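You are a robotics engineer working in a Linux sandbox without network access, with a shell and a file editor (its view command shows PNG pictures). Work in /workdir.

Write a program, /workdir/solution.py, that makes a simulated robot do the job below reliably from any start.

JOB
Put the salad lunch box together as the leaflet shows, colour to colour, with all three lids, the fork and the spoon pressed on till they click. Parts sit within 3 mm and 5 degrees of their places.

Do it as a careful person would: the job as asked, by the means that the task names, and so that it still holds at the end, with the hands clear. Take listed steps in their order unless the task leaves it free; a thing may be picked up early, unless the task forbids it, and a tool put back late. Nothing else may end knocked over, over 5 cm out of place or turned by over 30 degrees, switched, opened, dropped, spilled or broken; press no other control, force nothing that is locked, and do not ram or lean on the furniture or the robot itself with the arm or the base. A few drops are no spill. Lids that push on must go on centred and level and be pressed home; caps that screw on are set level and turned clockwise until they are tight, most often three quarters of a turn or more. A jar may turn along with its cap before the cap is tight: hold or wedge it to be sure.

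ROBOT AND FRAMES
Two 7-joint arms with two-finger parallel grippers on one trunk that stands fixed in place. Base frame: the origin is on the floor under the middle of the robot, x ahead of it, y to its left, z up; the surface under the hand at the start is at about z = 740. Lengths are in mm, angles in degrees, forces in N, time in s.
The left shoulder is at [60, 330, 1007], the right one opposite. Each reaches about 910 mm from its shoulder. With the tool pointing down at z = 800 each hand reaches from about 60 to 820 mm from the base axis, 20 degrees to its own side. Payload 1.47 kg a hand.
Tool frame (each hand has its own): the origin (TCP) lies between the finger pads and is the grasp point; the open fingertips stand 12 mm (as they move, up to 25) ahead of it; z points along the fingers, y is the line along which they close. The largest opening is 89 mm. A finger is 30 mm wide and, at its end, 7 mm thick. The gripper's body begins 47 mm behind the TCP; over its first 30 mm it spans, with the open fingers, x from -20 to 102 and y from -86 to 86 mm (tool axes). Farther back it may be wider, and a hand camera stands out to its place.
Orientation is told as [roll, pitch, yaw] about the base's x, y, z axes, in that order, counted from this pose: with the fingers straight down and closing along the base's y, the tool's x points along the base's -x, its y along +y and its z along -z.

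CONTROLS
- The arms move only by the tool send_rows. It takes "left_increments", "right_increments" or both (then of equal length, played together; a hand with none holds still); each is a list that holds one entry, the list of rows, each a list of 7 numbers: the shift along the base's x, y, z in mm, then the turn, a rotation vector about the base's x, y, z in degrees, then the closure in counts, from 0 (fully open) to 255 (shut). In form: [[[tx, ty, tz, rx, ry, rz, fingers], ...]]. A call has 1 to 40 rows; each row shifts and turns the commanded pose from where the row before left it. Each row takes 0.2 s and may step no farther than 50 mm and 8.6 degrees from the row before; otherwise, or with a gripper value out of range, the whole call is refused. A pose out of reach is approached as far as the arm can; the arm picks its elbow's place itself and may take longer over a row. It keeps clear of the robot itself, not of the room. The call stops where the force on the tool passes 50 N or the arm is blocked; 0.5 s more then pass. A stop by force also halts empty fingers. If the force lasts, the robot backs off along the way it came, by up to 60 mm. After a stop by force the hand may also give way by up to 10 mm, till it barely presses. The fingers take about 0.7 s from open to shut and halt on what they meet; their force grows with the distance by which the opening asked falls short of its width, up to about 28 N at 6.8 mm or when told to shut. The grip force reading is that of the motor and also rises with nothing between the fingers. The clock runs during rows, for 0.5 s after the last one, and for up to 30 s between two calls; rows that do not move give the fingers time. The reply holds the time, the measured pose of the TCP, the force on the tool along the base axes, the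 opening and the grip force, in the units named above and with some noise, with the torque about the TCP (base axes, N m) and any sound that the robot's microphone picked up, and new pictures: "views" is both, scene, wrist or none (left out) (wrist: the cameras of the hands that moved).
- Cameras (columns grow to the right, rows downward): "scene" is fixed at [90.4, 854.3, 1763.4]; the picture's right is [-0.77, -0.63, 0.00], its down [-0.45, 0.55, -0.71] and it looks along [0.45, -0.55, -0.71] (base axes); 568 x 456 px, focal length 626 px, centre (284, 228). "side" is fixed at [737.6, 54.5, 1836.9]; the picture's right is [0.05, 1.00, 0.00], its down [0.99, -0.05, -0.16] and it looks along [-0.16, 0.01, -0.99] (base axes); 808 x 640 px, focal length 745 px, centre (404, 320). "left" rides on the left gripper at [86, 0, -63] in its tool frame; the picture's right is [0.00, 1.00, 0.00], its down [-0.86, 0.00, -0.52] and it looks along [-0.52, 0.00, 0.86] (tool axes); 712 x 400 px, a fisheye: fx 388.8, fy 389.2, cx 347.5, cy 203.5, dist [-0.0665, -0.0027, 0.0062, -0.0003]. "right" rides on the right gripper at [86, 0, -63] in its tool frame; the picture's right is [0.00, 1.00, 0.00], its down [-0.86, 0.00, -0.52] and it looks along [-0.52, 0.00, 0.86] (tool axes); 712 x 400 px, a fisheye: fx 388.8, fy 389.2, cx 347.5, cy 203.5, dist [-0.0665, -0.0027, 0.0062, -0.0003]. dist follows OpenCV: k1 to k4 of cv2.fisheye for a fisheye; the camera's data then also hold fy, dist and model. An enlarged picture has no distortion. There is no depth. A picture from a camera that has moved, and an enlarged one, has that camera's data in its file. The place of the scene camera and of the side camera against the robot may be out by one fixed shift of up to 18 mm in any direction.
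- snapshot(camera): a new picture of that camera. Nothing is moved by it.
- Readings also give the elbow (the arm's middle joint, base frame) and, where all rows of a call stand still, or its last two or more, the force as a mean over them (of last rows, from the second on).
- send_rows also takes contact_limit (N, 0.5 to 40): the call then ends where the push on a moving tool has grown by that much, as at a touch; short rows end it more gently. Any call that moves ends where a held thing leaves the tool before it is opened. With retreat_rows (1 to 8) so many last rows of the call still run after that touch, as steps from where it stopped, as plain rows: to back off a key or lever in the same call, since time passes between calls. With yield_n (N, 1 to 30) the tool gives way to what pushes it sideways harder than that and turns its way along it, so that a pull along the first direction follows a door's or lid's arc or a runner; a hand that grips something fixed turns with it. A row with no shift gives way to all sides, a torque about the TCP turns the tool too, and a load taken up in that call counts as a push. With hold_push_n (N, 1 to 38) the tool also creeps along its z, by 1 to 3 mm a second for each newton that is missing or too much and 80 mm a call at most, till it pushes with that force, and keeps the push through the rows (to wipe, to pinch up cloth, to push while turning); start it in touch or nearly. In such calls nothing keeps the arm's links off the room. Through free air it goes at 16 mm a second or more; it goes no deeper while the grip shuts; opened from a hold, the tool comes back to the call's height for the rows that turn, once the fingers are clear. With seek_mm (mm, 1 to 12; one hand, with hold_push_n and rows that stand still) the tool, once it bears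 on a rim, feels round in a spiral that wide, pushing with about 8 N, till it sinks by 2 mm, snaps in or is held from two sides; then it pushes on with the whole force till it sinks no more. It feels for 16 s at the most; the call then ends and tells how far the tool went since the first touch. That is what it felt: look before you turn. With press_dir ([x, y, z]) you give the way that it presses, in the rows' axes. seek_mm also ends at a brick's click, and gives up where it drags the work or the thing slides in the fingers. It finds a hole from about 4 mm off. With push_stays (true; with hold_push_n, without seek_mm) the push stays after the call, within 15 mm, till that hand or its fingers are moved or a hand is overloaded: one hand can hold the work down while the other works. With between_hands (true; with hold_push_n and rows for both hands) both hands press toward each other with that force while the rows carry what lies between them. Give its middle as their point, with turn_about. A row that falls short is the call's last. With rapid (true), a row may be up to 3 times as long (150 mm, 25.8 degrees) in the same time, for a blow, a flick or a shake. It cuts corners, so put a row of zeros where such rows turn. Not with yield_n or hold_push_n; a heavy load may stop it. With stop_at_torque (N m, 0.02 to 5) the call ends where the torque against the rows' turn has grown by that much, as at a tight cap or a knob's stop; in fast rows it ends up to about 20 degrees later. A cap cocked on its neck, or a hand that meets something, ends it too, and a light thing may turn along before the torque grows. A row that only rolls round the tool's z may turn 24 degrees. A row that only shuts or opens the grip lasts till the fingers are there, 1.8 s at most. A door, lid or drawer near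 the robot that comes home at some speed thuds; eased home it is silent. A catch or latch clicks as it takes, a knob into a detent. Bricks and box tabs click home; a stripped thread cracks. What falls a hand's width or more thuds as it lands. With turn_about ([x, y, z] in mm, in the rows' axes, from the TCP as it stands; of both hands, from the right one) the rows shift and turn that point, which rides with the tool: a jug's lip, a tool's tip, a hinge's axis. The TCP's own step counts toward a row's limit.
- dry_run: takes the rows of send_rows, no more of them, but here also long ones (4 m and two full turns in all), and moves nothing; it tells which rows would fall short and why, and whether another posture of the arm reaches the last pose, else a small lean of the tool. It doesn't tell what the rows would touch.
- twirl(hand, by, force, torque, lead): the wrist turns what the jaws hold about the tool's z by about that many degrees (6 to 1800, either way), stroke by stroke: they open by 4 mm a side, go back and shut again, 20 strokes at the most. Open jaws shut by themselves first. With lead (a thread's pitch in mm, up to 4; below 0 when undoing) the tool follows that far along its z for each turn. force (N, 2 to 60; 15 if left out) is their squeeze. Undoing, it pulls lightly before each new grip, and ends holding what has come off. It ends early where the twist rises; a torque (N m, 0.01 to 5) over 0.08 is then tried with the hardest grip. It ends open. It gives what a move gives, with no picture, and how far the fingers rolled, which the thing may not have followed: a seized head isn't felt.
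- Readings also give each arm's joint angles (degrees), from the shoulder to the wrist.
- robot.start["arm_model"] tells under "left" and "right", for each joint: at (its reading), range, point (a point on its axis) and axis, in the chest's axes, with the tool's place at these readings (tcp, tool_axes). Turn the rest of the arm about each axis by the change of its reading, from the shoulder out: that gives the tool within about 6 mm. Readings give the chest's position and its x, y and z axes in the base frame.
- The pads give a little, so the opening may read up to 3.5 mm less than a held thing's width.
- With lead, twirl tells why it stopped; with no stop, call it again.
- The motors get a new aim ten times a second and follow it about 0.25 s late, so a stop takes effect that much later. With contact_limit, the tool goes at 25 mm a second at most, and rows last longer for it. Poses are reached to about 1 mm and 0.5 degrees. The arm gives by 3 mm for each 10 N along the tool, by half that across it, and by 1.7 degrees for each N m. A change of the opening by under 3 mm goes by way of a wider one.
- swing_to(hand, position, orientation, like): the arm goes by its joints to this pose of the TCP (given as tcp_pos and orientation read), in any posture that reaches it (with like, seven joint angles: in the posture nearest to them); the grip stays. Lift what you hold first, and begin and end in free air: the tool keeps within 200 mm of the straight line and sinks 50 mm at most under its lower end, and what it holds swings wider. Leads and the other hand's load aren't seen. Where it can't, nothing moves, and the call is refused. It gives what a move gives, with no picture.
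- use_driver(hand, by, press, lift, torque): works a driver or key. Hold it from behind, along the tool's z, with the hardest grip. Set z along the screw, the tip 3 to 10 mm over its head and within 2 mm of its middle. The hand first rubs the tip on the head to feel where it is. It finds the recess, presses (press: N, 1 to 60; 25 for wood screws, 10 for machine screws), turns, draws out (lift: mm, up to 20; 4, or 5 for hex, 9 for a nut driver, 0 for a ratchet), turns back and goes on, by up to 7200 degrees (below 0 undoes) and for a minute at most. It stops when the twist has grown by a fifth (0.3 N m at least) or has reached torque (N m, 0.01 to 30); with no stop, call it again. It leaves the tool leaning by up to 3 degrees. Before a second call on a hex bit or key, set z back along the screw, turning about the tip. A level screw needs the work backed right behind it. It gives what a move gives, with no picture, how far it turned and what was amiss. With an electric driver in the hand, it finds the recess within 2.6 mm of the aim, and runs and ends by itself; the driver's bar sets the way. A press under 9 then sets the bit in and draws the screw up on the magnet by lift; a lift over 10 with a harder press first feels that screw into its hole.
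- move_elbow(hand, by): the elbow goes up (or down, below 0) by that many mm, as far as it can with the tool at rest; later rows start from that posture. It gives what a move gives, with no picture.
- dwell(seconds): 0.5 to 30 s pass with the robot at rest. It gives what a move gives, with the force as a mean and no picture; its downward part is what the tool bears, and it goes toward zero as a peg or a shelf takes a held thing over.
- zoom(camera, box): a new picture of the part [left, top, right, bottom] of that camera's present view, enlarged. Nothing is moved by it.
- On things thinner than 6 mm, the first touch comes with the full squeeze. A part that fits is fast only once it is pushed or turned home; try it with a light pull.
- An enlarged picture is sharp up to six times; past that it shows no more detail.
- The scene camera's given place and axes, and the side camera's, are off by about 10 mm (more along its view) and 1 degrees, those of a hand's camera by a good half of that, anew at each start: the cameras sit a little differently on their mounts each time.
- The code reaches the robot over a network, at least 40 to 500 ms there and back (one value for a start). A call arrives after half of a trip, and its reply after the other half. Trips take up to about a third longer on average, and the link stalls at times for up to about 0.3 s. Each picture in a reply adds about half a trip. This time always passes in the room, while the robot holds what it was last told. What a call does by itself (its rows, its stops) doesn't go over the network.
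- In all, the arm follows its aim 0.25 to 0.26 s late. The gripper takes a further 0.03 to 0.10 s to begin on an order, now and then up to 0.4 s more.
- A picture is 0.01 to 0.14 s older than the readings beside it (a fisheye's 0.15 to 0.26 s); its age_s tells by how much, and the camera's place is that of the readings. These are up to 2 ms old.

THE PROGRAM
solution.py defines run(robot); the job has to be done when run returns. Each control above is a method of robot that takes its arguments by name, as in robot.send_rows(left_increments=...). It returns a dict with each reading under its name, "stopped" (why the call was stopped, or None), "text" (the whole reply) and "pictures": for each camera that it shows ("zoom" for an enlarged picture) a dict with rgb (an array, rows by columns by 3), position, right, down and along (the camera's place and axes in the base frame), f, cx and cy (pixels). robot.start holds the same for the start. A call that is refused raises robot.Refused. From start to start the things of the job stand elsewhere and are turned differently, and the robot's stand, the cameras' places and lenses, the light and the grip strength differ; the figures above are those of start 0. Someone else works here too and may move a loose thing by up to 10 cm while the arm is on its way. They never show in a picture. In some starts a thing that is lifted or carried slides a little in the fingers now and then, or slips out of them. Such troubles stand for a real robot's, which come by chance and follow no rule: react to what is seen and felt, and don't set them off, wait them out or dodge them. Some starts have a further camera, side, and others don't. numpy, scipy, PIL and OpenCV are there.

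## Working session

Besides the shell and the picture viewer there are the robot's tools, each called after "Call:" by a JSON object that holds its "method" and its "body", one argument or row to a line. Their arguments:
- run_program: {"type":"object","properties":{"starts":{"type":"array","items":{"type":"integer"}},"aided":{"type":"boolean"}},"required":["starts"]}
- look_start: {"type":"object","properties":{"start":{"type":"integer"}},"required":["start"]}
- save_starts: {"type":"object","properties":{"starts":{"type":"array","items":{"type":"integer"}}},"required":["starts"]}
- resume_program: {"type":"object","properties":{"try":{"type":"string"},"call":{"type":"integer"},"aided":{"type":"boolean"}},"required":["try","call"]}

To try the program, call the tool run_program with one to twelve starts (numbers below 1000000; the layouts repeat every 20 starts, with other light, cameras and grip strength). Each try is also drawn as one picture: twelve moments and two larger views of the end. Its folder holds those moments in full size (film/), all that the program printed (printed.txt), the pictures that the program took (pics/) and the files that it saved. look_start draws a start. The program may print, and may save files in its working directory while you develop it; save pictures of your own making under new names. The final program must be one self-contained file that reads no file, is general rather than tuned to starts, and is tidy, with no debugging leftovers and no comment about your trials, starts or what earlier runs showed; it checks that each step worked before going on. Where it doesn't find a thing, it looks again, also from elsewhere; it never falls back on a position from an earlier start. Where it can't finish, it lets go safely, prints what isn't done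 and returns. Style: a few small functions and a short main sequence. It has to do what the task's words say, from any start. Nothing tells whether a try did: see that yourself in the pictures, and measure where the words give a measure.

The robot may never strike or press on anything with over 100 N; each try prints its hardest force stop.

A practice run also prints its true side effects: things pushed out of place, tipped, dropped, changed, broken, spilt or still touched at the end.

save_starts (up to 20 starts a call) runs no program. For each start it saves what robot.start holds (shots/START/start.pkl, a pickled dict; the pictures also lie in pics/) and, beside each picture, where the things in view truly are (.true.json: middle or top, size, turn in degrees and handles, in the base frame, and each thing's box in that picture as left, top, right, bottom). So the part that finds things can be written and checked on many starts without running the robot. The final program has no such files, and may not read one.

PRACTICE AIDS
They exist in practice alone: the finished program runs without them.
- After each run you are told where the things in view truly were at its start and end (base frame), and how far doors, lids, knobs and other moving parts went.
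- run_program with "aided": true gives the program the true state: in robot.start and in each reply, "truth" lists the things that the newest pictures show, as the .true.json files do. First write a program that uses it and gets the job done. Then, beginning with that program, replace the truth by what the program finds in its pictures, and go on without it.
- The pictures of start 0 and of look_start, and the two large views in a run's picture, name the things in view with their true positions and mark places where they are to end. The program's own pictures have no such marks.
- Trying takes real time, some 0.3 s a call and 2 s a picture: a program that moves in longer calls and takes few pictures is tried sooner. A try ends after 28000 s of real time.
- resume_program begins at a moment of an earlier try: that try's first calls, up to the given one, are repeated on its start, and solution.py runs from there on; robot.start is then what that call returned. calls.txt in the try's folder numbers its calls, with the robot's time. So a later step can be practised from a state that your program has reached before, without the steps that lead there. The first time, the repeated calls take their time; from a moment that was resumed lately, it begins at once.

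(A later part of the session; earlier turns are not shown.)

```bash
cd /workdir; for d in runs/012*; do echo $d; grep -v '^   #' $d/out.txt | sed -E 's/ +/ /g' | cut -c1-150 | head -100; done
```

```text
runs/012_start2
 rec0 tub [673. 120. 750. -1. 1. 0.] err [-3. 8.2 -2. ] yaw 0.5 tilt 1.2/0 1.1s
 cal [ 2.72 -4.51 3.98 0.39 0.33 0.72] [-0.56 -2.08 -0.6 -0.13 -0.01 -0.05] [675.83 111. 751.9 0. 0. 0.03]
 rec1 freezer pack [699. 363. 759. -2. 8. -1.] err [-1.6 -0.3 6.7] yaw -0.7 tilt 8.3/0 0.1s
 rec2 freezer pack [699. 281. 759. 0. 8. 0.] err [-1.9 -1. 7.2] yaw 0.2 tilt 8.4/0 0.0s
 rec3 drain grid [538. 473. 752. 0. -1. 161.] err [-0.7 -1.1 0. ] yaw 0.4 tilt 1.2/0 0.2s
 rec4 crouton pot [482. 291. 730. -1. 1. 23.] err [ 54.7 132.6 -10.1] yaw 0.0 tilt 1.6/0 5.9s
 rec5 dressing pot [715. 432. 745. 0. -7. 8.] err [ 2.8 -0.5 -7. ] yaw 0.0 tilt 6.8/0 2.8s
 rec6 crouton lid [482. 292. 752. -0. -1. 27.] err [-1.7 -1.1 -0.4] yaw 0.0 tilt 1.0/0 0.6s
 rec7 dressing lid [386. 42. 740. -1. 0. 155.] err [-1.8 -1.5 0. ] yaw 0.0 tilt 1.0/0 0.2s
 rec8 long divider [678. -50. 751. -5. 0. 0.] err [-1.2 -0.9 -0.8] yaw 0.0 tilt 4.6/3 0.6s
 rec9 short divider [666. 476. 752. -1. -0. 90.] err [-1.3 -1.1 0.2] yaw 0.3 tilt 1.4/0 0.3s
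 rec10 box lid [ 621. -282. 752. -0. 0. 146.] err [-1.6 -0.7 -0.1] yaw 0.4 tilt 0.2/0 0.8s
 rec11 spoon [478. -31. 761. 1. -0. -90.] err [-1.3 0.2 0.7] yaw 0.1 tilt 1.3/0 0.1s
 rec12 fork [478. 147. 761. 4. 2. -91.] err [-1.2 -2.6 1.1] yaw -0.6 tilt 4.2/0 0.1s
== freezer pack left cost 26 lean 0 put [ 4. 10. 0. 180.] stage None 0.7s
 fit13 freezer pack v[18] s=0.41 d=[-2.5 -0.1 -0. -0. -0. -0.2] err [-4.1 -0.4 7. ] yaw -0.9 tilt 8.2/0
the freezer pack is not in the hand
 rec14 freezer pack [702. 358. 751. 2. 0. 180.] err [-1.4 -1. -0.6] yaw -0.1 tilt 2.1/0 0.1s
== freezer pack left cost 21 lean 0 put [ 4. 10. 0. 180.] stage None 0.6s
 fit15 freezer pack v[22] s=0.53 d=[ 4.5 0.3 -0.1 0. 0. -0. ] err [-5.9 -1.1 -0.8] yaw -0.1 tilt 0.0/0
 fit16 tub v[23, 24] s=0.44 d=[ 0.1 -0.4 0. 0. 0. -0. ] err [-1.1 -1.4 -0.1] yaw 0.0 tilt 0.0/0
 fit17 freezer pack v[23, 24] s=0.49 d=[-0.8 0.2 -0.6 0.1 -1.7 -0.2] err [ 0. 4.9 -0.9] yaw -1.2 tilt 10.4/10
 fit18 tub v[25, 26] s=0.43 d=[ 0.1 -0. 0. 0. 0. -0. ] err [-1. -1.4 -0.1] yaw -0.0 tilt 0.0/0
 fit19 freezer pack v[25, 26] s=0.49 d=[-0. 0.4 -0.1 0.1 0.1 -0.2] err [-0.5 4.7 -1.3] yaw -1.3 tilt 10.2/10
 fit20 tub v[27, 28] s=0.44 d=[-0.1 0.1 0. 0. 0. 0. ] err [-1.1 -1.3 -0.1] yaw 0.0 tilt 0.0/0
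 fit21 freezer pack v[27, 28] s=0.51 d=[-0.3 -0.1 -0.1 0.1 -0. -0. ] err [-0.5 5.2 -0.7] yaw -1.1 tilt 10.3/10
 fit22 tub v[29, 30] s=0.44 d=[-0. -0. 0. 0. 0. -0.] err [-1.1 -1.4 -0.1] yaw -0.0 tilt 0.0/0
 fit23 freezer pack v[29, 30] s=0.51 d=[ 0.3 0. 0.2 0.1 -0.1 0. ] err [-0.9 4.6 -0.6] yaw -1.1 tilt 10.2/10
 fit24 tub v[31, 32] s=0.43 d=[-0.1 0. 0. 0. 0. 0. ] err [-1.2 -1.3 -0.1] yaw 0.0 tilt 0.0/0
 fit25 freezer pack v[31, 32] s=0.48 d=[-0.3 0. 0.1 0. 0.1 -0.1] err [-0.2 5.2 -0.8] yaw -1.2 tilt 10.0/10
 fit26 tub v[33, 34] s=0.43 d=[ 0.3 0. -0. 0. -0. -0. ] err [-0.9 -1.3 -0.1] yaw 0.0 tilt 0.0/0
 fit27 freezer pack v[33, 34] s=0.48 d=[ 0. 0.1 -0.4 0.1 0. -0.1] err [-0.7 4.8 -1.2] yaw -0.9 tilt 9.9/10
 fit28 tub v[35, 36] s=0.54 d=[ 0. 0.1 0. -0. 0. 0. ] err [-0.8 -1.2 -0.1] yaw 0.0 tilt 0.0/0
 fit29 freezer pack v[35] s=0.68 d=[-3.1 0.6 -0.3 0.1 0.1 0.7] err [-1.5 1.7 -2.4] yaw -0.3 tilt 0.1/2
SEATED freezer pack False 0 (np.float64(3.1722432911061684), np.float64(0.7373000901452637))
== freezer pack left cost 21 lean 10 put [ 5. -5. 0. 180.] stage None 0.9s
 fit30 freezer pack v[37] s=0.44 d=[-2. -0.9 -0. -0. 0. 1. ] err [-3.8 -1.9 7.5] yaw 1.1 tilt 8.5/0
the freezer pack is not in the hand
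 rec31 freezer pack [701. 280. 751. -0. -1. 1.] err [-1.3 -0.6 -1.1] yaw 0.2 tilt 0.7/0 0.1s
== freezer pack left cost 34 lean 10 put [ 5. -5. 0. 180.] stage None 2.0s
 fit32 freezer pack v[41] s=0.60 d=[ 0.2 -0.1 0.2 0. -0.1 -0.1] err [-1.1 -0.6 -0.9] yaw 0.1 tilt 0.1/0
 fit33 tub v[42, 43] s=0.51 d=[ 0. -0.1 0. -0. -0. -0. ] err [-0.8 -1.3 -0.1] yaw -0.0 tilt 0.0/0
 fit34 freezer pack v[42, 43] s=0.46 d=[-3.5 -0.1 -0.2 -0.2 -2. 0.4] err [-1.3 2.9 -0.7] yaw 0.9 tilt 5.7/6
 fit35 tub v[44, 45] s=0.57 d=[-0. 0.1 0. -0. 0. 0. ] err [-0.8 -1.2 -0.1] yaw 0.0 tilt 0.0/0
 fit36 freezer pack v[44] s=0.64 d=[-0.8 -0. -0.2 0. 0.2 -0.1] err [-0.8 -1. -0.2] yaw -0.1 tilt 0.2/0
SEATED freezer pack True 0 (np.float64(0.8315071647011172), np.float64(0.21477283869073208))
== drain grid left cost 6 lean 0 put [ 0. 0. 0. 180.] stage None 0.0s
 fit37 drain grid v[46] s=0.92 d=[ 1.3 -0.6 -0.3 -0.1 0.2 -0.1] err [-1.8 -0.1 -0.3] yaw 0.3 tilt 0.3/0
 fit38 tub v[47, 48] s=0.31 d=[-0.1 0. 0. -0. 0. -0. ] err [-0.9 -1.2 -0.1] yaw -0.0 tilt 0.0/0
 fit39 drain grid v[47, 48] s=0.69 d=[0.6 0.1 0.3 0.2 0.4 0.1] err [-0.3 -1.3 0.5] yaw 0.1 tilt 0.6/1
 fit40 tub v[49, 50] s=0.31 d=[ 0.1 -0.1 0. -0. -0. -0. ] err [-0.8 -1.3 -0.1] yaw -0.0 tilt 0.0/0
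 fit41 drain grid v[49, 50] s=0.68 d=[ 0.3 -0.1 -0. -0. -0.1 0. ] err [-0.8 -0.5 0.5] yaw -0.0 tilt 0.2/0
 fit42 tub v[51, 52] s=0.29 d=[-0.1 -0.1 0. -0. 0. 0. ] err [-0.9 -1.4 -0.1] yaw -0.0 tilt 0.0/0
 fit43 drain grid v[51, 52] s=0.69 d=[-0.2 0. -0.1 0. -0. 0. ] err [-0.5 -0.7 0. ] yaw -0.2 tilt 0.3/0
 fit44 tub v[53, 54] s=0.30 d=[-0.1 0.1 0. -0. 0. -0. ] err [-0.9 -1.3 -0.1] yaw -0.0 tilt 0.0/0
 fit45 drain grid v[53, 54] s=0.69 d=[ 0.2 -0.1 0.3 -0.2 -0. -0. ] err [-1. -1.5 0.8] yaw -0.2 tilt 0.2/0
 fit46 tub v[55, 56] s=0.29 d=[ 0.1 -0.1 -0. -0. -0. -0. ] err [-0.8 -1.4 -0.1] yaw -0.1 tilt 0.0/0
 fit47 drain grid v[55, 56] s=0.68 d=[-0.1 0.2 -0. 0.1 -0. -0. ] err [-0.7 -0.5 0.7] yaw -0.0 tilt 0.3/0
 fit48 tub v[57, 58] s=0.30 d=[-0. -0. 0. 0. 0. 0.] err [-0.8 -1.4 -0.1] yaw -0.0 tilt 0.0/0
 fit49 drain grid v[57, 58] s=0.69 d=[-0. -0.1 -0.3 -0.1 -0. -0. ] err [-0.8 -1.2 -0.1] yaw -0.1 tilt 0.2/0
the drain grid does not go in
 rec50 drain grid [527. 186. 748. -2. 29. 177.] err [-19.2 -7.2 -37.2] yaw -2.3 tilt 28.8/33 0.1s
== drain grid left cost 21 lean 20 put [ 0. 0. 0. 180.] stage None 0.1s
 fit51 drain grid v[62] s=0.48 d=[ 2.9 1.8 0. -0.1 0. 1.7] err [-21.8 -8.9 -38.6] yaw -0.3 tilt 28.9/33
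the hand met something above the drain grid
 rec52 drain grid None 0.0s
 rec53 drain grid [555. 194. 748. 0. -6. 179.] err [ 15.6 1.1 -36.1] yaw 0.3 tilt 6.5/33 0.1s
== drain grid left cost 8 lean 0 put [ 0. 0. 0. 180.] stage None 0.0s
 fit54 drain grid v[69] s=0.26 d=[-1.3 1.9 -0. 0. 0.1 0.3] err [ 16.9 -0.8 -36.3] yaw 0.6 tilt 6.4/33
the hand met something above the drain grid
it found no way there; nothing moved
it found no way there; nothing moved
it found no way there; nothing moved
Traceback (most recent call last):
 File "/workdir/dev/wrap.py", line 44, in main
 try: (body or run)(r)
 ~~~~~~~~~~~~~^^^
 File "/workdir/dev/src/f_job.py", line 246, in run
 job.install(part)
 ~~~~~~~~~~~^^^^^^
 File "/workdir/dev/src/f_job.py", line 239, in install
 raise Trouble(f"the {part.name} is not in its place")
wrap.Trouble: the drain grid is not in its place
runs/012_start6
 rec0 tub [733. 112. 749. 0. 2. -1.] err [ 6.8 -0.2 -3.4] yaw -1.1 tilt 1.9/0 0.9s
 cal [-3.8 0.2 -6.74 -0.27 0.35 0.23] [ 4.07 -0.76 -1.14 -0.19 -0.1 0.29] [726.9 112.2 751.8 0. 0. -0.06]
 rec1 freezer pack [753. 365. 752. -0. -1. -0.] err [ 0.4 0.8 -0.2] yaw -0.1 tilt 0.9/0 0.1s
 rec2 freezer pack [753. 283. 750. -1. 0. 180.] err [ 0.7 0.8 -1.7] yaw -0.1 tilt 1.5/0 0.1s
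 rec3 drain grid [593. 480. 752. 0. 1. 69.] err [ 1. 1.4 -0.1] yaw 0.4 tilt 0.9/0 0.2s
 rec4 crouton pot [593. 13. 727. -4. 1. 107.] err [ 146.8 -180.4 -13. ] yaw 0.0 tilt 4.5/0 5.9s
 rec5 dressing pot [482. 298. 737. -5. 3. 174.] err [-3.1 2.8 -8.8] yaw 0.0 tilt 6.1/24 3.4s
 rec6 crouton lid [592. 12. 751. 1. -1. 113.] err [ 0.1 0.3 -1.2] yaw 0.0 tilt 1.0/0 0.4s
 rec7 dressing lid [592. 97. 751. 1. -1. 162.] err [ 0.4 -0. -0.7] yaw 0.0 tilt 1.4/0 0.1s
 rec8 long divider [729. -48. 751. -3. 0. 180.] err [ 0.3 0.7 -0.9] yaw 179.9 tilt 3.5/3 0.3s
 rec9 short divider [718. 478. 753. -1. -1. 90.] err [0.5 0.6 0.6] yaw 0.2 tilt 1.5/0 0.3s
 rec10 box lid [ 708. -223. 751. -0. -0. 68.] err [ 0.4 0.6 -0.6] yaw 0.1 tilt 0.5/0 0.3s
 rec11 spoon [529. -30. 759. -1. -1. -90.] err [ 0.2 1.3 -0.6] yaw -0.3 tilt 1.4/0 0.1s
 rec12 fork [528. 148. 761. -4. 1. -90.] err [-0.3 -0.7 1.1] yaw 0.1 tilt 4.2/0 0.2s
== freezer pack left cost 19 lean 10 put [ 4. 10. 0. 180.] stage None 0.2s
 fit13 freezer pack v[18] s=0.55 d=[-0.4 -0.2 -0.2 -0. -0. -0.1] err [-0. 0.6 -0.4] yaw -0.2 tilt 0.0/0
 fit14 tub v[19, 20] s=0.46 d=[-0.6 -0.1 -0. 0. 0. -0. ] err [-0.7 0.1 -0.2] yaw -0.1 tilt 0.0/0
 fit15 freezer pack v[19, 20] s=0.42 d=[-3.6 -0.3 -1.2 -0.1 -0.9 -0.1] err [-0.6 3.7 -1.9] yaw -0.1 tilt 10.0/10
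 fit16 tub v[21, 22] s=0.53 d=[ 0.1 0.2 0. -0. -0. 0. ] err [-0.6 0.2 -0.2] yaw -0.1 tilt 0.0/0
 fit17 freezer pack v[21] s=0.74 d=[ 0.7 -0.3 -0.1 0. 0.1 -0.8] err [-0.2 -0.1 -0.3] yaw 0.1 tilt 0.1/0
SEATED freezer pack True 0 (np.float64(0.7603468146992332), np.float64(0.7967569557659149))
== freezer pack left cost 41 lean 10 put [ 5. -5. 0. 180.] stage None 2.3s
 fit18 freezer pack v[23] s=0.75 d=[ 1.1 0. 0. -0. 0. -0.1] err [-0.4 0.6 -1.6] yaw -0.3 tilt 0.0/0
the freezer pack is not in the hand
 rec19 freezer pack [727. 377. 751. 1. 1. 177.] err [-0. 1.2 -1. ] yaw 0.3 tilt 0.9/0 0.1s
== freezer pack left cost 20 lean 0 put [ 8. -5. 0. 180.] stage None 0.8s
 fit20 freezer pack v[27] s=0.64 d=[ 2.4 0.5 -0.3 -0. 0. 0.1] err [-2.5 0.8 -1.3] yaw 0.4 tilt 0.0/0
 fit21 tub v[28, 29] s=0.42 d=[ 0.3 -0.3 0. -0. 0. 0.1] err [-0.3 -0.1 -0.2] yaw -0.0 tilt 0.0/0
 fit22 freezer pack v[28, 29] s=0.43 d=[-3.8 0.2 -0.5 0. -2.2 -0.3] err [-0.8 6.4 -2.1] yaw -0.5 tilt 5.6/5
 fit23 tub v[30, 31] s=0.50 d=[-0.5 0.2 -0. -0. 0. -0. ] err [-0.8 0.2 -0.2] yaw -0.0 tilt 0.0/0
 fit24 freezer pack v[30] s=0.52 d=[-1.2 -1.4 -0.1 -0. 0.1 0.2] err [-0.3 4. -2.3] yaw 0.2 tilt 0.1/2
SEATED freezer pack True 0 (np.float64(1.8851331861966951), np.float64(0.24664041579520926))
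== drain grid left cost 11 lean 0 put [ 0. 0. 0. 180.] stage None 0.0s
 fit25 drain grid v[32] s=0.92 d=[-1.7 0.8 -0.9 0. -0.5 -0.1] err [-0.3 0.1 -1. ] yaw 0.3 tilt 0.5/0
 fit26 tub v[33, 34] s=0.25 d=[ 0.7 -0.1 -0. 0. 0. 0. ] err [-0.1 0.1 -0.2] yaw -0.0 tilt 0.0/0
 rec27 tub None 0.1s
the tub is no longer where it was
it found no way there; nothing moved
it found no way there; nothing moved
it found no way there; nothing moved
it found no way there; nothing moved
it found no way there; nothing moved
Traceback (most recent call last):
 File "/workdir/dev/wrap.py", line 44, in main
 try: (body or run)(r)
 ~~~~~~~~~~~~~^^^
 File "/workdir/dev/src/f_job.py", line 246, in run
 job.install(part)
 ~~~~~~~~~~~^^^^^^
 File "/workdir/dev/src/f_job.py", line 239, in install
 raise Trouble(f"the {part.name} is not in its place")
wrap.Trouble: the drain grid is not in its place
```

```bash
cd /workdir/dev; wc -l src/*.py *.py; cat src/a_geometry.py src/b_parts.py
```

```text
   71 src/a_geometry.py
  158 src/b_parts.py
  203 src/c_vision.py
  143 src/d_arm.py
   96 src/e_plan.py
  246 src/f_job.py
   35 cal.py
   76 exp1.py
   44 exp1_run.py
   68 fit.py
   33 kin.py
   10 layouts.py
   62 lib.py
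   28 load.py
   25 meas.py
    9 ml.py
   18 mont.py
   84 old_a.py
   93 old_d.py
   24 proxy.py
   61 vis.py
   46 wrap.py
 1633 total
"""Puts the salad lunch box together, step by step as the leaflet shows.

Lengths are in mm and angles in degrees. A pose is a 4 x 4 matrix. A part's own
frame has its origin in the middle of its foot, x along its length and z up.
"""
from dataclasses import dataclass
from functools import cache, cached_property
from itertools import product

import cv2
import numpy as np
from scipy.spatial.transform import Rotation


class Trouble(Exception):
    """A step did not work."""


# ---------------------------------------------------------------- geometry

def pose(position=(0, 0, 0), turn=(0, 0, 0)):
    T = np.eye(4)
    T[:3, :3] = Rotation.from_rotvec(np.array(turn, float), degrees=True).as_matrix()
    T[:3, 3] = position
    return T


def flat(x=0, y=0, z=0, yaw=0):
    return pose((x, y, z), (0, 0, yaw))


def raised(T, by):
    return flat(z=by) @ T


def apply(T, points):
    return np.asarray(points, float) @ T[:3, :3].T + T[:3, 3]


def turn_of(T):
    return Rotation.from_matrix(T[:3, :3]).as_rotvec(degrees=True)


def bearing(v):
    return np.degrees(np.arctan2(v[1], v[0]))


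def tilt_of(T):
    return np.degrees(np.arccos(np.clip(T[2, 2], -1, 1)))


inv, norm = np.linalg.inv, np.linalg.norm
DOWN = pose(turn=(180, 0, 0))


def tool_pose(heading, lean):
    """The tool with its camera toward `heading` and its fingers leaning that way."""
    return flat(yaw=heading) @ pose(turn=(0, -lean, 0)) @ DOWN


def tilt_and_heading(T):
    axis = np.cross([0, 0, -1], T[:3, 2])
    tilt = axis / max(norm(axis), 1e-9) * (180 - tilt_of(T))
    return np.array([tilt[0], tilt[1], bearing((pose(turn=-tilt) @ T)[:3, 0])])


def lattice(xs, ys, zs, pitch):
    axes = [np.linspace(a, b, int(np.ceil(abs(b - a) / pitch)) + 1) for a, b in (xs, ys, zs)]
    return np.stack(np.meshgrid(*axes), -1).reshape(-1, 3)


# ------------------------------------------------------------------- parts

@dataclass
class Block:
    """A convex block with rounded corners. Its levels are (height, inset) pairs.

    A block without a colour is only an obstacle; one with a single level is only an edge to see.
    """
    colour: str
    length: float
    width: float
    radius: float
    levels: list
    x: float = 0
    y: float = 0
    wall: float = 0

    @cached_property
    def corners(self):
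        steps = 12 if self.radius > 5 else 4
        angle = np.concatenate([np.linspace(k, k + 1, steps) for k in range(4)]) * np.pi / 2
        signs = np.repeat([(1, 1), (-1, 1), (-1, -1), (1, -1)], steps, axis=0)
        hubs = signs * (self.length / 2 - self.radius, self.width / 2 - self.radius) + (self.x, self.y)
        spokes = np.c_[np.cos(angle), np.sin(angle)]
        return np.vstack([np.c_[hubs + (self.radius - inset) * spokes, np.full(len(hubs), z)]
                          for z, inset in self.levels])

    def distance(self, points):
        """The least distance of the points from the block, taken as solid below its top."""
        out = abs(points[:, :2] - (self.x, self.y)) - (self.length / 2, self.width / 2) + self.radius
        aside = norm(np.maximum(out, 0), axis=1) + np.minimum(out.max(1), 0) - self.radius
        if self.wall:
            aside = abs(aside + self.wall / 2) - self.wall / 2
        return np.maximum(aside, points[:, 2] - self.levels[-1][0]).min()


def upright(low, high, bevel=0):
    if not bevel:
        return [(low, 0), (high, 0)]
    return [(low, bevel), (low + bevel, 0), (high - bevel, 0), (high, bevel)]


@dataclass(eq=False)
class Part:
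    name: str
    blocks: list
    goal: np.ndarray = None   # its place on its base
    base: "Part" = None
    width: float = 0          # between the fingers, which close along its y
    band: tuple = ()          # the heights between which the pads hold it
    spots: tuple = ((0, 0),)  # where it may be held
    yaws: tuple = (0,)        # the turns that leave it the same
    play: float = 5           # how far the fingers open to let it go
    entry: float = 12         # how far above its place the close fit begins
    slack: tuple = ((0, 0),)  # the heights and rolls with which it may be let go
    clicks: bool = False
    rolls: bool = False       # it may lie on its side
    pose: np.ndarray = None

    @cached_property
    def corners(self):
        return np.vstack([block.corners for block in self.blocks])

    @property
    def points(self):
        return apply(self.pose, self.corners)

    @property
    def place(self):
        return self.base.pose @ self.goal

    def distance(self, points):
        own = apply(inv(self.pose), points)
        return min(block.distance(own) for block in self.blocks if len(block.levels) > 1)


ROUND, EITHER_WAY = tuple(range(0, 360, 15)), (0, 180)
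TUB_HEIGHT, FLOOR, BOARD_THICKNESS = 66, 4, 12
TABLE = 740
CARRY_HEIGHT, SWING_HEIGHT = TABLE + 120, TABLE + 200  # of a held part's foot; of the TCP
RINGS = {"yellow": (39, -67.6), "orange": (-39, -67.6)}
CLIP_ROWS = {"purple": 46, "red": -46}


def make_tub():
    return Part("tub", [
        Block("teal", 160, 220, 16, upright(0, TUB_HEIGHT), wall=3),
        Block("teal", 160, 220, 16, [(TUB_HEIGHT, 0)]),
        Block("teal", 160, 220, 16, [(TUB_HEIGHT, 3)]),
        *[Block(colour, 50, 50, 25, upright(FLOOR, 10), *at) for colour, at in RINGS.items()],
        *[Block(None, 6, 10, 0, upright(FLOOR, 56), x, -26) for x in (74, -74)],
        Block(None, 10, 6, 0, upright(FLOOR, 56), 0, -104)])


def make_board():
    """The board, its back rail and the table under it, about the tub's place."""
    return Part("board", [Block(None, 330, 860, 0, upright(-BOARD_THICKNESS, 0), -60),
                          Block(None, 14, 860, 0, upright(0, 26), 98),
                          Block(None, 3000, 3000, 0, upright(-50, -BOARD_THICKNESS))])


def make_pack(tub, x):
    return Part("freezer pack", [Block("blue", 104, 50, 9, upright(0, 18, 2))], flat(x, 42, FLOOR, 90), tub,
                width=50, band=(9, 18), spots=((0, 0), (15, 0), (-15, 0)), yaws=EITHER_WAY, play=4, entry=6,
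                slack=tuple(product((0, 3, 6, 9), (0, 5, -5, 10, -10))))


def make_grid(tub):
    blocks = [Block("green", 124, 151, 12, upright(0, 3)), Block("green", 40, 10, 3, upright(3, 27))]
    return Part("drain grid", blocks, flat(0, 43, FLOOR + 18, 90), tub,
                width=10, band=(8, 27), yaws=EITHER_WAY, play=10, entry=45)


def make_pot(name, colour, tub):
    blocks = [Block(colour, 44, 44, 22, levels) for levels in ([(0, 2), (44, 0)], [(44, 0)], [(44, 3)])]
    return Part(name, blocks, flat(*RINGS[colour], FLOOR), tub, width=44, band=(29, 44), yaws=ROUND,
                entry=8, rolls=True)


def make_pot_lid(name, colour, tub):
    return Part(name, [Block(colour, 51, 51, 25.5, upright(0, 14))], flat(*RINGS[colour], 38), tub,
                width=51, band=(3, 14), yaws=ROUND, clicks=True)


def make_divider(name, length, goal, tub, **holding):
    blocks = [Block("pale", length, 3, 0, levels) for levels in (upright(0, 52), [(52, 0)])]
    return Part(name, blocks, goal, tub, entry=63, **holding)


def make_box_lid(tub):
    blocks = [Block("teal", 70, 14, 4, [(11, 0), (28, 0), (31, 3)]), Block(None, 227, 167, 18, upright(0, 11))]
    for colour, y in CLIP_ROWS.items():
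        blocks += [Block(colour, 8, 19, 0, upright(14, 26.5), x, y) for x in (-50, 20)]
        blocks += [Block(colour, 8, 13, 0, upright(11, 18), x, y) for x in (-50, 20)]
        blocks += [Block(colour, 3, 12, 0, upright(11, 25), x, y) for x in (-67, 82)]
    return Part("box lid", blocks, flat(0, 0, 59, -90), tub, width=14, band=(14, 31), play=10, entry=9, clicks=True)


def make_cutlery(name, colour, head, lid):
    blocks = [Block(colour, 100, 12, 3, upright(0, 8, 1.5), -22.5), Block(colour, *head)]
    return Part(name, blocks, flat(7.5, CLIP_ROWS[colour], 18), lid, width=12, band=(-1, 8), spots=((-22, 0),),
                play=8, entry=10, slack=tuple(product([0], (0, 4, -4, 8, -8))), clicks=True)


def leaflet(tub):
    """The parts in the order in which they go in."""
    lid = make_box_lid(tub)
    return [make_pack(tub, 34), make_pack(tub, -34), make_grid(tub),
            make_pot("crouton pot", "yellow", tub), make_pot("dressing pot", "orange", tub),
            make_pot_lid("crouton lid", "yellow", tub), make_pot_lid("dressing lid", "orange", tub),
            make_divider("long divider", 153, flat(0, -26, FLOOR), tub, width=9, band=(36, 52), spots=((0, -3),)),
            make_divider("short divider", 78, flat(0, -67.3, FLOOR, 90), tub, width=3, band=(39, 52),
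                         yaws=EITHER_WAY, play=4),
            lid,
            make_cutlery("spoon", "purple", (38, 31, 15, upright(2, 6), 53.5), lid),
            make_cutlery("fork", "red", (32, 22, 0, upright(2, 6), 56.5), lid)]
```

```bash
cd /workdir/dev; cat src/c_vision.py
```

```text
# ------------------------------------------------------------------ vision

WOOD = np.array([172, 124, 65])
COLOURS = {  # least and most hue, least and most saturation
    "red": (-12, 11, 0.3, 1), "orange": (11, 26, 0.35, 1), "yellow": (38, 57, 0.45, 1),
    "green": (58, 105, 0.3, 1), "teal": (110, 192, 0.2, 1), "blue": (197, 235, 0.25, 1),
    "purple": (250, 348, 0.15, 1), "pale": (15, 70, 0, 0.58)}
# How far a part may have shifted along, and turned about, its x, y and z since it was last seen.
ON_THE_BOARD = (5, 5, 0.01, 0.01, 0.01, 2)
IN_THE_HAND = (3, 0.3, 3, 0.3, 3, 0.3)


def white_balance(rgb):
    """The gains that give the wood in the picture its usual colour."""
    hue, saturation, value = cv2.split(cv2.cvtColor(rgb.astype(np.float32), cv2.COLOR_RGB2HSV))
    wood = (hue > 15) & (hue < 50) & (saturation > 0.35) & (value > 0.6 * np.median(value))
    return WOOD / np.median(rgb[wood], axis=0) if wood.mean() > 0.1 else np.ones(3)


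class View:
    """An undistorted picture of a hand's camera, and where it was taken from."""

    def __init__(self, picture, mount, gains):
        self.rgb = cv2.GaussianBlur((picture["rgb"] * gains).astype(np.float32), (0, 0), 0.8)
        self.size = np.array(self.rgb.shape[1::-1])
        self.f, self.centre = picture["f"], np.array([picture["cx"], picture["cy"]]) - 0.5
        self.given = pose(picture["position"])
        axes = np.transpose([picture[axis] for axis in ("right", "down", "along")])
        self.given[:3, :3] = Rotation.from_matrix(axes).as_matrix()
        self.masks = {}
        self.remount(mount)

    def remount(self, mount):
        self.pose = self.given @ pose(mount[:3], mount[3:])

    def project(self, points):
        seen = (points - self.pose[:3, 3]) @ self.pose[:3, :3]
        return self.centre + self.f * seen[..., :2] / np.maximum(seen[..., 2:], 10)

    def at_height(self, pixels, z):
        rays = np.c_[(pixels - self.centre) / self.f, np.ones(len(pixels))] @ self.pose[:3, :3].T
        return self.pose[:3, 3] + rays * (z - self.pose[2, 3]) / np.minimum(rays[:, 2:], -0.05)

    def holds(self, pixels, margin=4):
        return ((pixels > margin) & (pixels < self.size - margin)).all(-1)

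    def mask(self, colour):
        if colour not in self.masks:
            hue, saturation, value = cv2.split(cv2.cvtColor(self.rgb, cv2.COLOR_RGB2HSV))
            low, high, least, most = COLOURS[colour]
            found = ((hue - low) % 360 < high - low) & (saturation >= least) & (saturation <= most)
            if colour == "yellow":
                found |= (abs(hue - 40) < 10) & (saturation > 0.9)
            self.masks[colour] = cv2.blur((found & (value > 22)).astype(np.float32), (3, 3))
        return self.masks[colour]

    def blobs(self, colour):
        """The outlines of the patches of a colour; of the pale dividers, their thin bright top edges."""
        found = self.mask(colour) > 0.5
        if colour == "pale":
            blue = self.rgb[..., 2]
            found &= blue > 1.25 * cv2.morphologyEx(blue, cv2.MORPH_OPEN, np.ones((11, 11))) + 8
        found = cv2.morphologyEx(found.astype(np.uint8), cv2.MORPH_CLOSE, np.ones((3, 3)))
        outlines, _ = cv2.findContours(found, cv2.RETR_EXTERNAL, cv2.CHAIN_APPROX_NONE)
        return [outline[:, 0] for outline in outlines if len(outline) > 60]

    def edges(self, colour, pixels, normals, reach):
        """How far along each normal the edge of the colour lies, and whether there is one."""
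        steps = np.arange(-reach - 3, reach + 3.1, 0.5)
        lines = pixels[:, None] + steps[:, None] * normals[:, None]
        change = norm(np.gradient(sample(self.rgb, lines), 0.5, axis=1), axis=2)
        coloured = sample(self.mask(colour), lines)
        inside, outside = coloured[:, 1:-11], coloured[:, 11:-1]
        before, here, after = change[:, 5:-7], change[:, 6:-6], change[:, 7:-5]
        match = np.maximum(inside * (1 - 0.75 * outside), 0.1 * outside)
        score = (here > before) * (here >= after) * (here > 2) * np.sqrt(here) * match
        score = score * np.exp(-(steps[6:-6] / reach) ** 2)
        best = np.arange(len(pixels)), score.argmax(1)
        bend = np.minimum(before[best] - 2 * here[best] + after[best], -1e-6)
        offsets = steps[6:-6][best[1]] + np.clip(0.25 * (before[best] - after[best]) / bend, -1, 1)
        return offsets, (score[best] > 0.15) & self.holds(pixels + offsets[:, None] * normals)


def sample(image, pixels):
    pixels = pixels.astype(np.float32)
    return cv2.remap(image, pixels[..., 0], pixels[..., 1], cv2.INTER_CUBIC)


def outline(view, corners):
    """Evenly spaced points on the hull of the pixels, as weights of these, and their normals."""
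    first = cv2.convexHull(corners.astype(np.float32), returnPoints=False)[:, 0]
    second = np.roll(first, -1)
    sides = corners[second] - corners[first]
    lengths = norm(sides, axis=1) + 1e-9
    ends = np.cumsum(lengths)
    along = np.arange(1, ends[-1], max(4, ends[-1] / 200))
    side = np.searchsorted(ends, along)
    share = (ends[side] - along) / lengths[side]
    weights = np.zeros((len(along), len(corners)))
    weights[np.arange(len(along)), first[side]] = share
    weights[np.arange(len(along)), second[side]] += 1 - share
    shown = view.holds(weights @ corners)
    return weights[shown], (sides[side, ::-1] * (1, -1) / lengths[side, None])[shown]


def drawn(part, T, views, fine):
    """The part's blocks as the views would show them; with `fine`, its inner edges too."""
    return [(view, block.colour, view.project(apply(T, block.corners)))
            for view in views for block in part.blocks if block.colour and (fine or len(block.levels) > 1)]


def adjust(draw, spread, reaches):
    """The numbers x, each about `spread` at most, for which draw(x, fine) lies on the pictures' edges."""
    x, stiffness = np.zeros(len(spread)), 1 / np.square(spread)
    for reach in reaches:
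        fine, probes, misses = reach <= 3, [], []
        for view, colour, corners in draw(x, fine):
            weights, normals = outline(view, corners)
            if len(weights):
                offsets, found = view.edges(colour, weights @ corners, normals, reach)
                weights, normals = weights[found], normals[found]
                misses += list(offsets[found])
            probes.append((weights, normals))

        def outward(x):
            return np.concatenate([(weights @ corners * normals).sum(1)
                                   for (_, _, corners), (weights, normals) in zip(draw(x, fine), probes)])

        now, step = outward(x), np.zeros(len(x))
        slopes = np.transpose([(outward(x + nudge) - now) / 0.01 for nudge in np.eye(len(x)) * 0.01])
        for scale in np.geomspace(reach, reach / 5, 8):
            weighted = slopes.T / (1 + ((misses - slopes @ step) / scale) ** 2) / reach
            step = np.linalg.solve(weighted @ slopes + np.diag(stiffness), weighted @ misses - stiffness * x)
        x = x + step
    return x


def agreement(part, T, views):
    """The share of the part's outline that the views confirm."""
    hits = [0] * 10
    for view, colour, corners in drawn(part, T, views, False):
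        weights, normals = outline(view, corners)
        if len(weights):
            offsets, found = view.edges(colour, weights @ corners, normals, 3)
            hits += list(found * np.exp(-(offsets / 2) ** 2))
    return np.mean(hits)


def fit(part, T, views, spread, reaches=(24, 12, 6, 3, 2)):
    """The pose near T at which the views show the part, and how well they agree."""
    pivot = flat(z=np.mean(part.band or 0))

    def moved(x):
        return T @ pivot @ pose(x[:3], x[3:]) @ inv(pivot)

    found = moved(adjust(lambda x, fine: drawn(part, moved(x), views, fine), spread, reaches))
    return found, agreement(part, found, views)


def guesses(part, view, ground):
    """Rough poses from the patches that have the part's colour and about its size."""
    key = part.blocks[0]
    corners = np.vstack([block.corners for block in part.blocks if block.colour == key.colour])
    length, height = np.ptp(corners, axis=0)[:2].max(), np.ptp(key.corners[:, 2])
    level = key.levels[-1][0] if key.colour == "pale" else key.corners[:, 2].mean()
    for blob in view.blobs(key.colour):
        (x, y), sides, yaw = cv2.minAreaRect(view.at_height(blob, ground + level)[:, :2].astype(np.float32))
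        if 0.7 * length < max(sides) < 1.25 * length + height and 200 < x < 900 and abs(y) < 750:
            yield flat(x, y, ground, yaw + 90 * ((sides[0] < sides[1]) != (key.length < key.width)))


def attitudes(part):
    """The ways in which a part may lie that look alike at a glance."""
    ways = [flat()] if len(part.yaws) > 1 else [flat(), flat(yaw=180)]
    if part.rolls:
        middle = flat(z=part.width / 2)
        ways += [middle @ flat(yaw=yaw) @ pose(turn=(0, 90, 0)) @ inv(middle) for yaw in range(0, 360, 45)]
    return ways


def filled(part, T, views):
    """The share of the part's inside that has its colour."""
    key = part.blocks[0]
    inside = apply(T, (key.corners + key.corners.mean(0)) / 2)
    return np.mean([sample(view.mask(key.colour), view.project(inside)[None]) for view in views])


def recognise(part, views, ground, taken=(), least=0.35):
    """The pose at which two or more of the views show the part, away from the taken ones, or None."""
    best, tried = None, [T[:2, 3] for T in taken]
    for guess in [T for view in views for T in guesses(part, view, ground)]:
        showing = [view for view in views if view.holds(view.project(guess[:3, 3]), 25)][:4]
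        if len(showing) < 2 or any(norm(guess[:2, 3] - at) < 15 for at in tried):
            continue
        tried.append(guess[:2, 3])
        for way in attitudes(part):
            T, score = fit(part, guess @ way, showing, (10, 10, 10, 3, 3, 10), (30, 16, 8, 4, 3, 2))
            score *= 0.5 + 0.5 * filled(part, T, showing)
            if score > least and all(norm(T[:3, 3] - other[:3, 3]) > 15 for other in taken):
                best, least = T, score
    return best
```

```bash
cd /workdir/dev; cat src/d_arm.py src/e_plan.py
```

```text
# -------------------------------------------------------------------- arms

FULL_OPENING = 88.8
CAMERA = pose((86, 0, -63), (0, -31.1, 0)) @ flat(yaw=90)
WRIST_BACK, WRIST_OFFSET, ARM_LENGTH = 246.8, 76, 640


def tip_ahead(opening):
    """How far the fingertips stand ahead of the TCP."""
    return np.sqrt(55 ** 2 - (opening / 2 - 9) ** 2) - 30


@cache
def hand_points(opening):
    """Points that outline the hand, in the tool's frame."""
    tip = np.array([0, opening / 2, tip_ahead(opening)])
    knuckle = np.array([0, 53 + 0.36 * opening, -40 - opening ** 2 / 300])
    link = np.linspace(tip + (0, 15, -40), knuckle, 14)
    finger = np.vstack([tip + lattice((-15, 15), (0, 7), (-40, -1), 5),
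                        tip + lattice((-8, 8), (14, 14), (-40, -9), 4),
                        tip + lattice((-15, 15), (16, 16), (-48, -42), 4),
                        link + (7, 0, 0), link - (7, 0, 0)])
    return np.vstack([finger, finger * (1, -1, 1),
                      lattice((-22, 33), (-52, 52), (-48, -48), 7),
                      lattice((-24, -24), (-52, 52), (-110, -48), 9),
                      lattice((-58, -58), (-17, 17), (-122, -82), 9),
                      lattice((-50, -50), (-45, 45), (-260, -140), 30),
                      lattice((72, 108), (-15, 15), (-60, -60), 9)])


class Arm:
    def __init__(self, robot, name):
        self.robot, self.name = robot, name
        self.side = 1 if name == "left" else -1
        self.shoulder = np.array(robot.start["chest position"]) + (60, 330 * self.side, 0)
        self.lens = robot.start["pictures"][name]
        self.mount, self.bias, self.gains = np.zeros(6), np.zeros(3), None
        self.closure, self.clicks, self.parked = 0, 0, False
        self.read(robot.start)

    def read(self, reply):
        self.pose = pose(self.bias + reply[self.name + "_tcp_pos"])
        angles = Rotation.from_euler("xyz", reply[self.name + "_orientation"], degrees=True)
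        self.pose[:3, :3] = angles.as_matrix() * (-1, 1, -1)
        self.opening = reply[self.name + "_width"]
        self.stopped = reply.get("stopped")
        heard = [line for line in reply.get("text", "").splitlines() if line.startswith("heard")]
        self.clicks += sum("snap" in line or "click" in line for line in heard)

    def wrist(self, T):
        return T[:3, 3] - WRIST_BACK * T[:3, 2] - self.shoulder

    def stretch(self, T):
        """The length of arm that this tool pose needs."""
        along = self.wrist(T) @ T[:3, 2]
        return np.hypot(along, norm(self.wrist(T) - along * T[:3, 2]) - WRIST_OFFSET)

    def twist(self, T):
        return tilt_and_heading(T)[2] - bearing(self.wrist(T))

    def reaches(self, T):
        return (230 < self.stretch(T) < ARM_LENGTH and self.wrist(T)[0] > 190
                and abs(self.twist(T)) < 135 and abs(tilt_and_heading(T)[2]) < 170)

    def send(self, rows, **options):
        for i in range(0, len(rows), 40):
            batch = [[*map(float, row), self.closure] for row in rows[i:i + 40]]
            self.read(self.robot.send_rows(**{self.name + "_increments": [batch]}, **options))
            if self.stopped:
                break

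    def rest(self, rows=3, **options):
        self.send([[0] * 6] * rows, **options)

    def move(self, T, step=30, settle=2, **options):
        """Go to the pose in a straight line."""
        shift = T[:3, 3] - self.pose[:3, 3]
        a, b = tilt_and_heading(self.pose), tilt_and_heading(T)
        count = int(max(norm(shift) / step, norm(b - a) / 7)) + 1
        turns = [pose(turn=(x, y, 0)) @ flat(yaw=z) for x, y, z in np.linspace(a, b, count + 1)]
        rows = [[*shift / count, *turn_of(q @ inv(p))] for p, q in zip(turns, turns[1:])]
        self.send(rows + [[0] * 6] * settle, **options)

    def swing(self, T):
        """Go to the pose by the joints, into a posture with the elbow up."""
        angles = Rotation.from_matrix(T[:3, :3] * (-1, 1, -1)).as_euler("xyz", degrees=True)
        like = [-self.side * bearing(self.wrist(T)), 20, 0, 90, 0, 60, self.side * self.twist(T)]
        self.read(self.robot.swing_to(hand=self.name, position=T[:3, 3].tolist(),
                                      orientation=angles.tolist(), like=[float(q) for q in like]))

    def align(self, T):
        """Correct the pose in small steps till it is right."""
        for _ in range(6):
            if norm((T - self.pose)[:2, 3]) < 0.35 and norm(turn_of(T @ inv(self.pose))) < 0.4:
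                break
            self.move(T, step=3)

    def sink(self, z, step, limit):
        """Go straight down to the height, or till the hand is pushed that hard. Gives what is left of the way."""
        way = self.pose[2, 3] - z
        count = int(max(way, 0) / step) + 1
        self.send([[0, 0, -way / count, 0, 0, 0]] * count + [[0] * 6] * 2, contact_limit=limit)
        return self.pose[2, 3] - z

    def rise(self, z):
        """Go straight up to the height, slowly at first."""
        steps = np.diff(np.minimum(np.cumsum([0, 4, 6, 10, 15, 20] + [25] * 12), z - self.pose[2, 3]))
        self.send([[0, 0, step, 0, 0, 0] for step in steps if step > 0] + [[0] * 6])

    def press(self, force):
        self.rest(10, hold_push_n=force, press_dir=[0, 0, -1])

    def grip(self, opening):
        self.closure = int(np.clip(round(255 * (1 - opening / FULL_OPENING)), 0, 255))
        self.rest(2)

    def aim(self, point, distance, lean, turn=0):
        """Bring the camera to look at the point."""
        for more in range(0, 60, 4):
            T = tool_pose(bearing(point - self.shoulder), lean + more) @ flat(yaw=turn)
            T[:3, 3] = point - apply(T @ CAMERA, (0, -0.12 * distance, distance))
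            if self.stretch(T) < ARM_LENGTH - 15:
                break
        self.swing(T)
        self.grip(FULL_OPENING)

    def look(self, *points, margin=25):
        """An enlarged picture of the points; without any, of the middle of the camera's view."""
        size, centre = np.array(self.lens["rgb"].shape[1::-1]), (self.lens["cx"], self.lens["cy"])
        middle, half = size / 2, size[1] / 2
        if points:
            seen = apply(inv(self.pose @ CAMERA), np.vstack(points))
            aside = norm(seen[:, :2], axis=1, keepdims=True) + 1e-9
            pixels = centre + self.lens["f"] * np.arctan2(aside, seen[:, 2:]) * seen[:, :2] / aside
            half = min(half, np.ptp(pixels, axis=0).max() / 2 + self.lens["f"] * margin / norm(seen.mean(0)))
            middle = np.clip((pixels.min(0) + pixels.max(0)) / 2, half, size - half)
        box = np.r_[middle - half, middle + half].round().tolist()
        picture = self.robot.zoom(camera=self.name, box=box)["pictures"]["zoom"]
        if self.gains is None:
            self.gains = white_balance(picture["rgb"])
        return View(picture, self.mount, self.gains)


# ---------------------------------------------------------------- planning

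@dataclass
class Way:
    """How the hand meets a part that lies at, or is to come to, some pose."""
    cost: float
    offset: np.ndarray  # the part as it is held there, in the frame of that pose
    opening: float


@dataclass
class Plan:
    cost: float
    arm: Arm
    grasp: np.ndarray  # the tool in the part's frame
    pick: Way
    put: Way


def cheapest(options):
    return min(options, key=lambda option: option.cost, default=None)


@cache
def grasps(part):
    """The tool poses, in the part's frame, at which the pads cover its band, each with a cost."""
    found = []
    headings = [0] if len(part.yaws) > 1 else EITHER_WAY
    for lean, (x, y), heading in product(range(-30, 61, 10), part.spots, headings):
        T = tool_pose(0, lean)
        pad = apply(T, lattice((-14, 14), (0, 0), (-38, 0), 2) + (0, 0, tip_ahead(part.width)))
        lowest = pad[:, 2].min()
        middle = pad[pad[:, 2] < lowest + np.ptp(part.band), 0].mean()
        cost = max(lean, -3 * lean) / 5 + (lean / 15) ** 2 + abs(x - part.spots[0][0]) / 4
        found.append((cost, flat(x, y, part.band[0] - lowest, heading) @ flat(-middle) @ T))
    return sorted(found, key=lambda grasp: grasp[0])


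def clearance(T, opening, things):
    points = apply(T, hand_points(opening))
    return min(thing.distance(points) for thing in things)


def near(things, T):
    return [thing for thing in things if thing.distance(T[None, :3, 3]) < 150]


def best_way(arm, part, grasp, at, things, openings, slack=((0, 0),), yaws=None):
    """The best way within reach, and clear of the things, to have the part at that pose."""
    best = None
    for (lift, roll), yaw in product(slack, yaws or part.yaws):
        edge = abs(np.sin(np.radians(roll))) * part.width / 2
        offset = flat(z=lift + edge, yaw=yaw) @ pose(turn=(roll, 0, 0))
        T = at @ offset @ grasp
        if arm.reaches(T) and arm.reaches(raised(T, max(CARRY_HEIGHT - at[2, 3], 30))):
            cost = lift + abs(roll) + abs(arm.twist(T)) / 30 + max(0, arm.stretch(T) - 600) / 4
            for i, opening in enumerate(openings):
                if best is None or cost + 5 * i < best.cost:
                    room = clearance(T, opening, things)
                    if room > 0.6:
                        best = cheapest(filter(None, [best, Way(cost + 5 * i + 12 / room, offset, opening)]))
    return best


def pick_way(arm, part, grasp, at, things):
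    return best_way(arm, part, grasp, at, near(things, at), (part.width + 22, part.width + 8))


def best_plan(arms, part, start, end, things, slack=((0, 0),)):
    """The best hand and grasp to take the part from one pose to the other, or None."""
    best = None
    for (cost, grasp), arm in product(grasps(part), arms):
        cost += max(0, -arm.side * (start[1, 3] - end[1, 3]) - 100) / 5
        if best is None or cost < best.cost:
            put = best_way(arm, part, grasp, end, near(things, end), [part.width + part.play], slack)
            pick = put and pick_way(arm, part, grasp, start, things)
            if pick:
                best = cheapest(filter(None, [best, Plan(cost + pick.cost + put.cost, arm, grasp, pick, put)]))
    return best


def levelled(part, T):
    """The pose without the slight tilt that is only noise; a lying part with its y level."""
    pivot = flat(z=np.mean(part.band or 0))
    if tilt_of(T) < 4.5:
        return flat(*(T @ pivot)[:3, 3], bearing(T[:3, 0])) @ inv(pivot)
    return T @ flat(yaw=bearing(T[2])) if part.yaws == ROUND else T


def misfit(part):
    """How far the part is from its place, in mm and degrees."""
    error = inv(part.place) @ part.pose
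    turned = tilt_of(error) if part.yaws == ROUND else min(norm(turn_of(error @ flat(yaw=y))) for y in part.yaws)
    return norm(error[:3, 3]), turned
```

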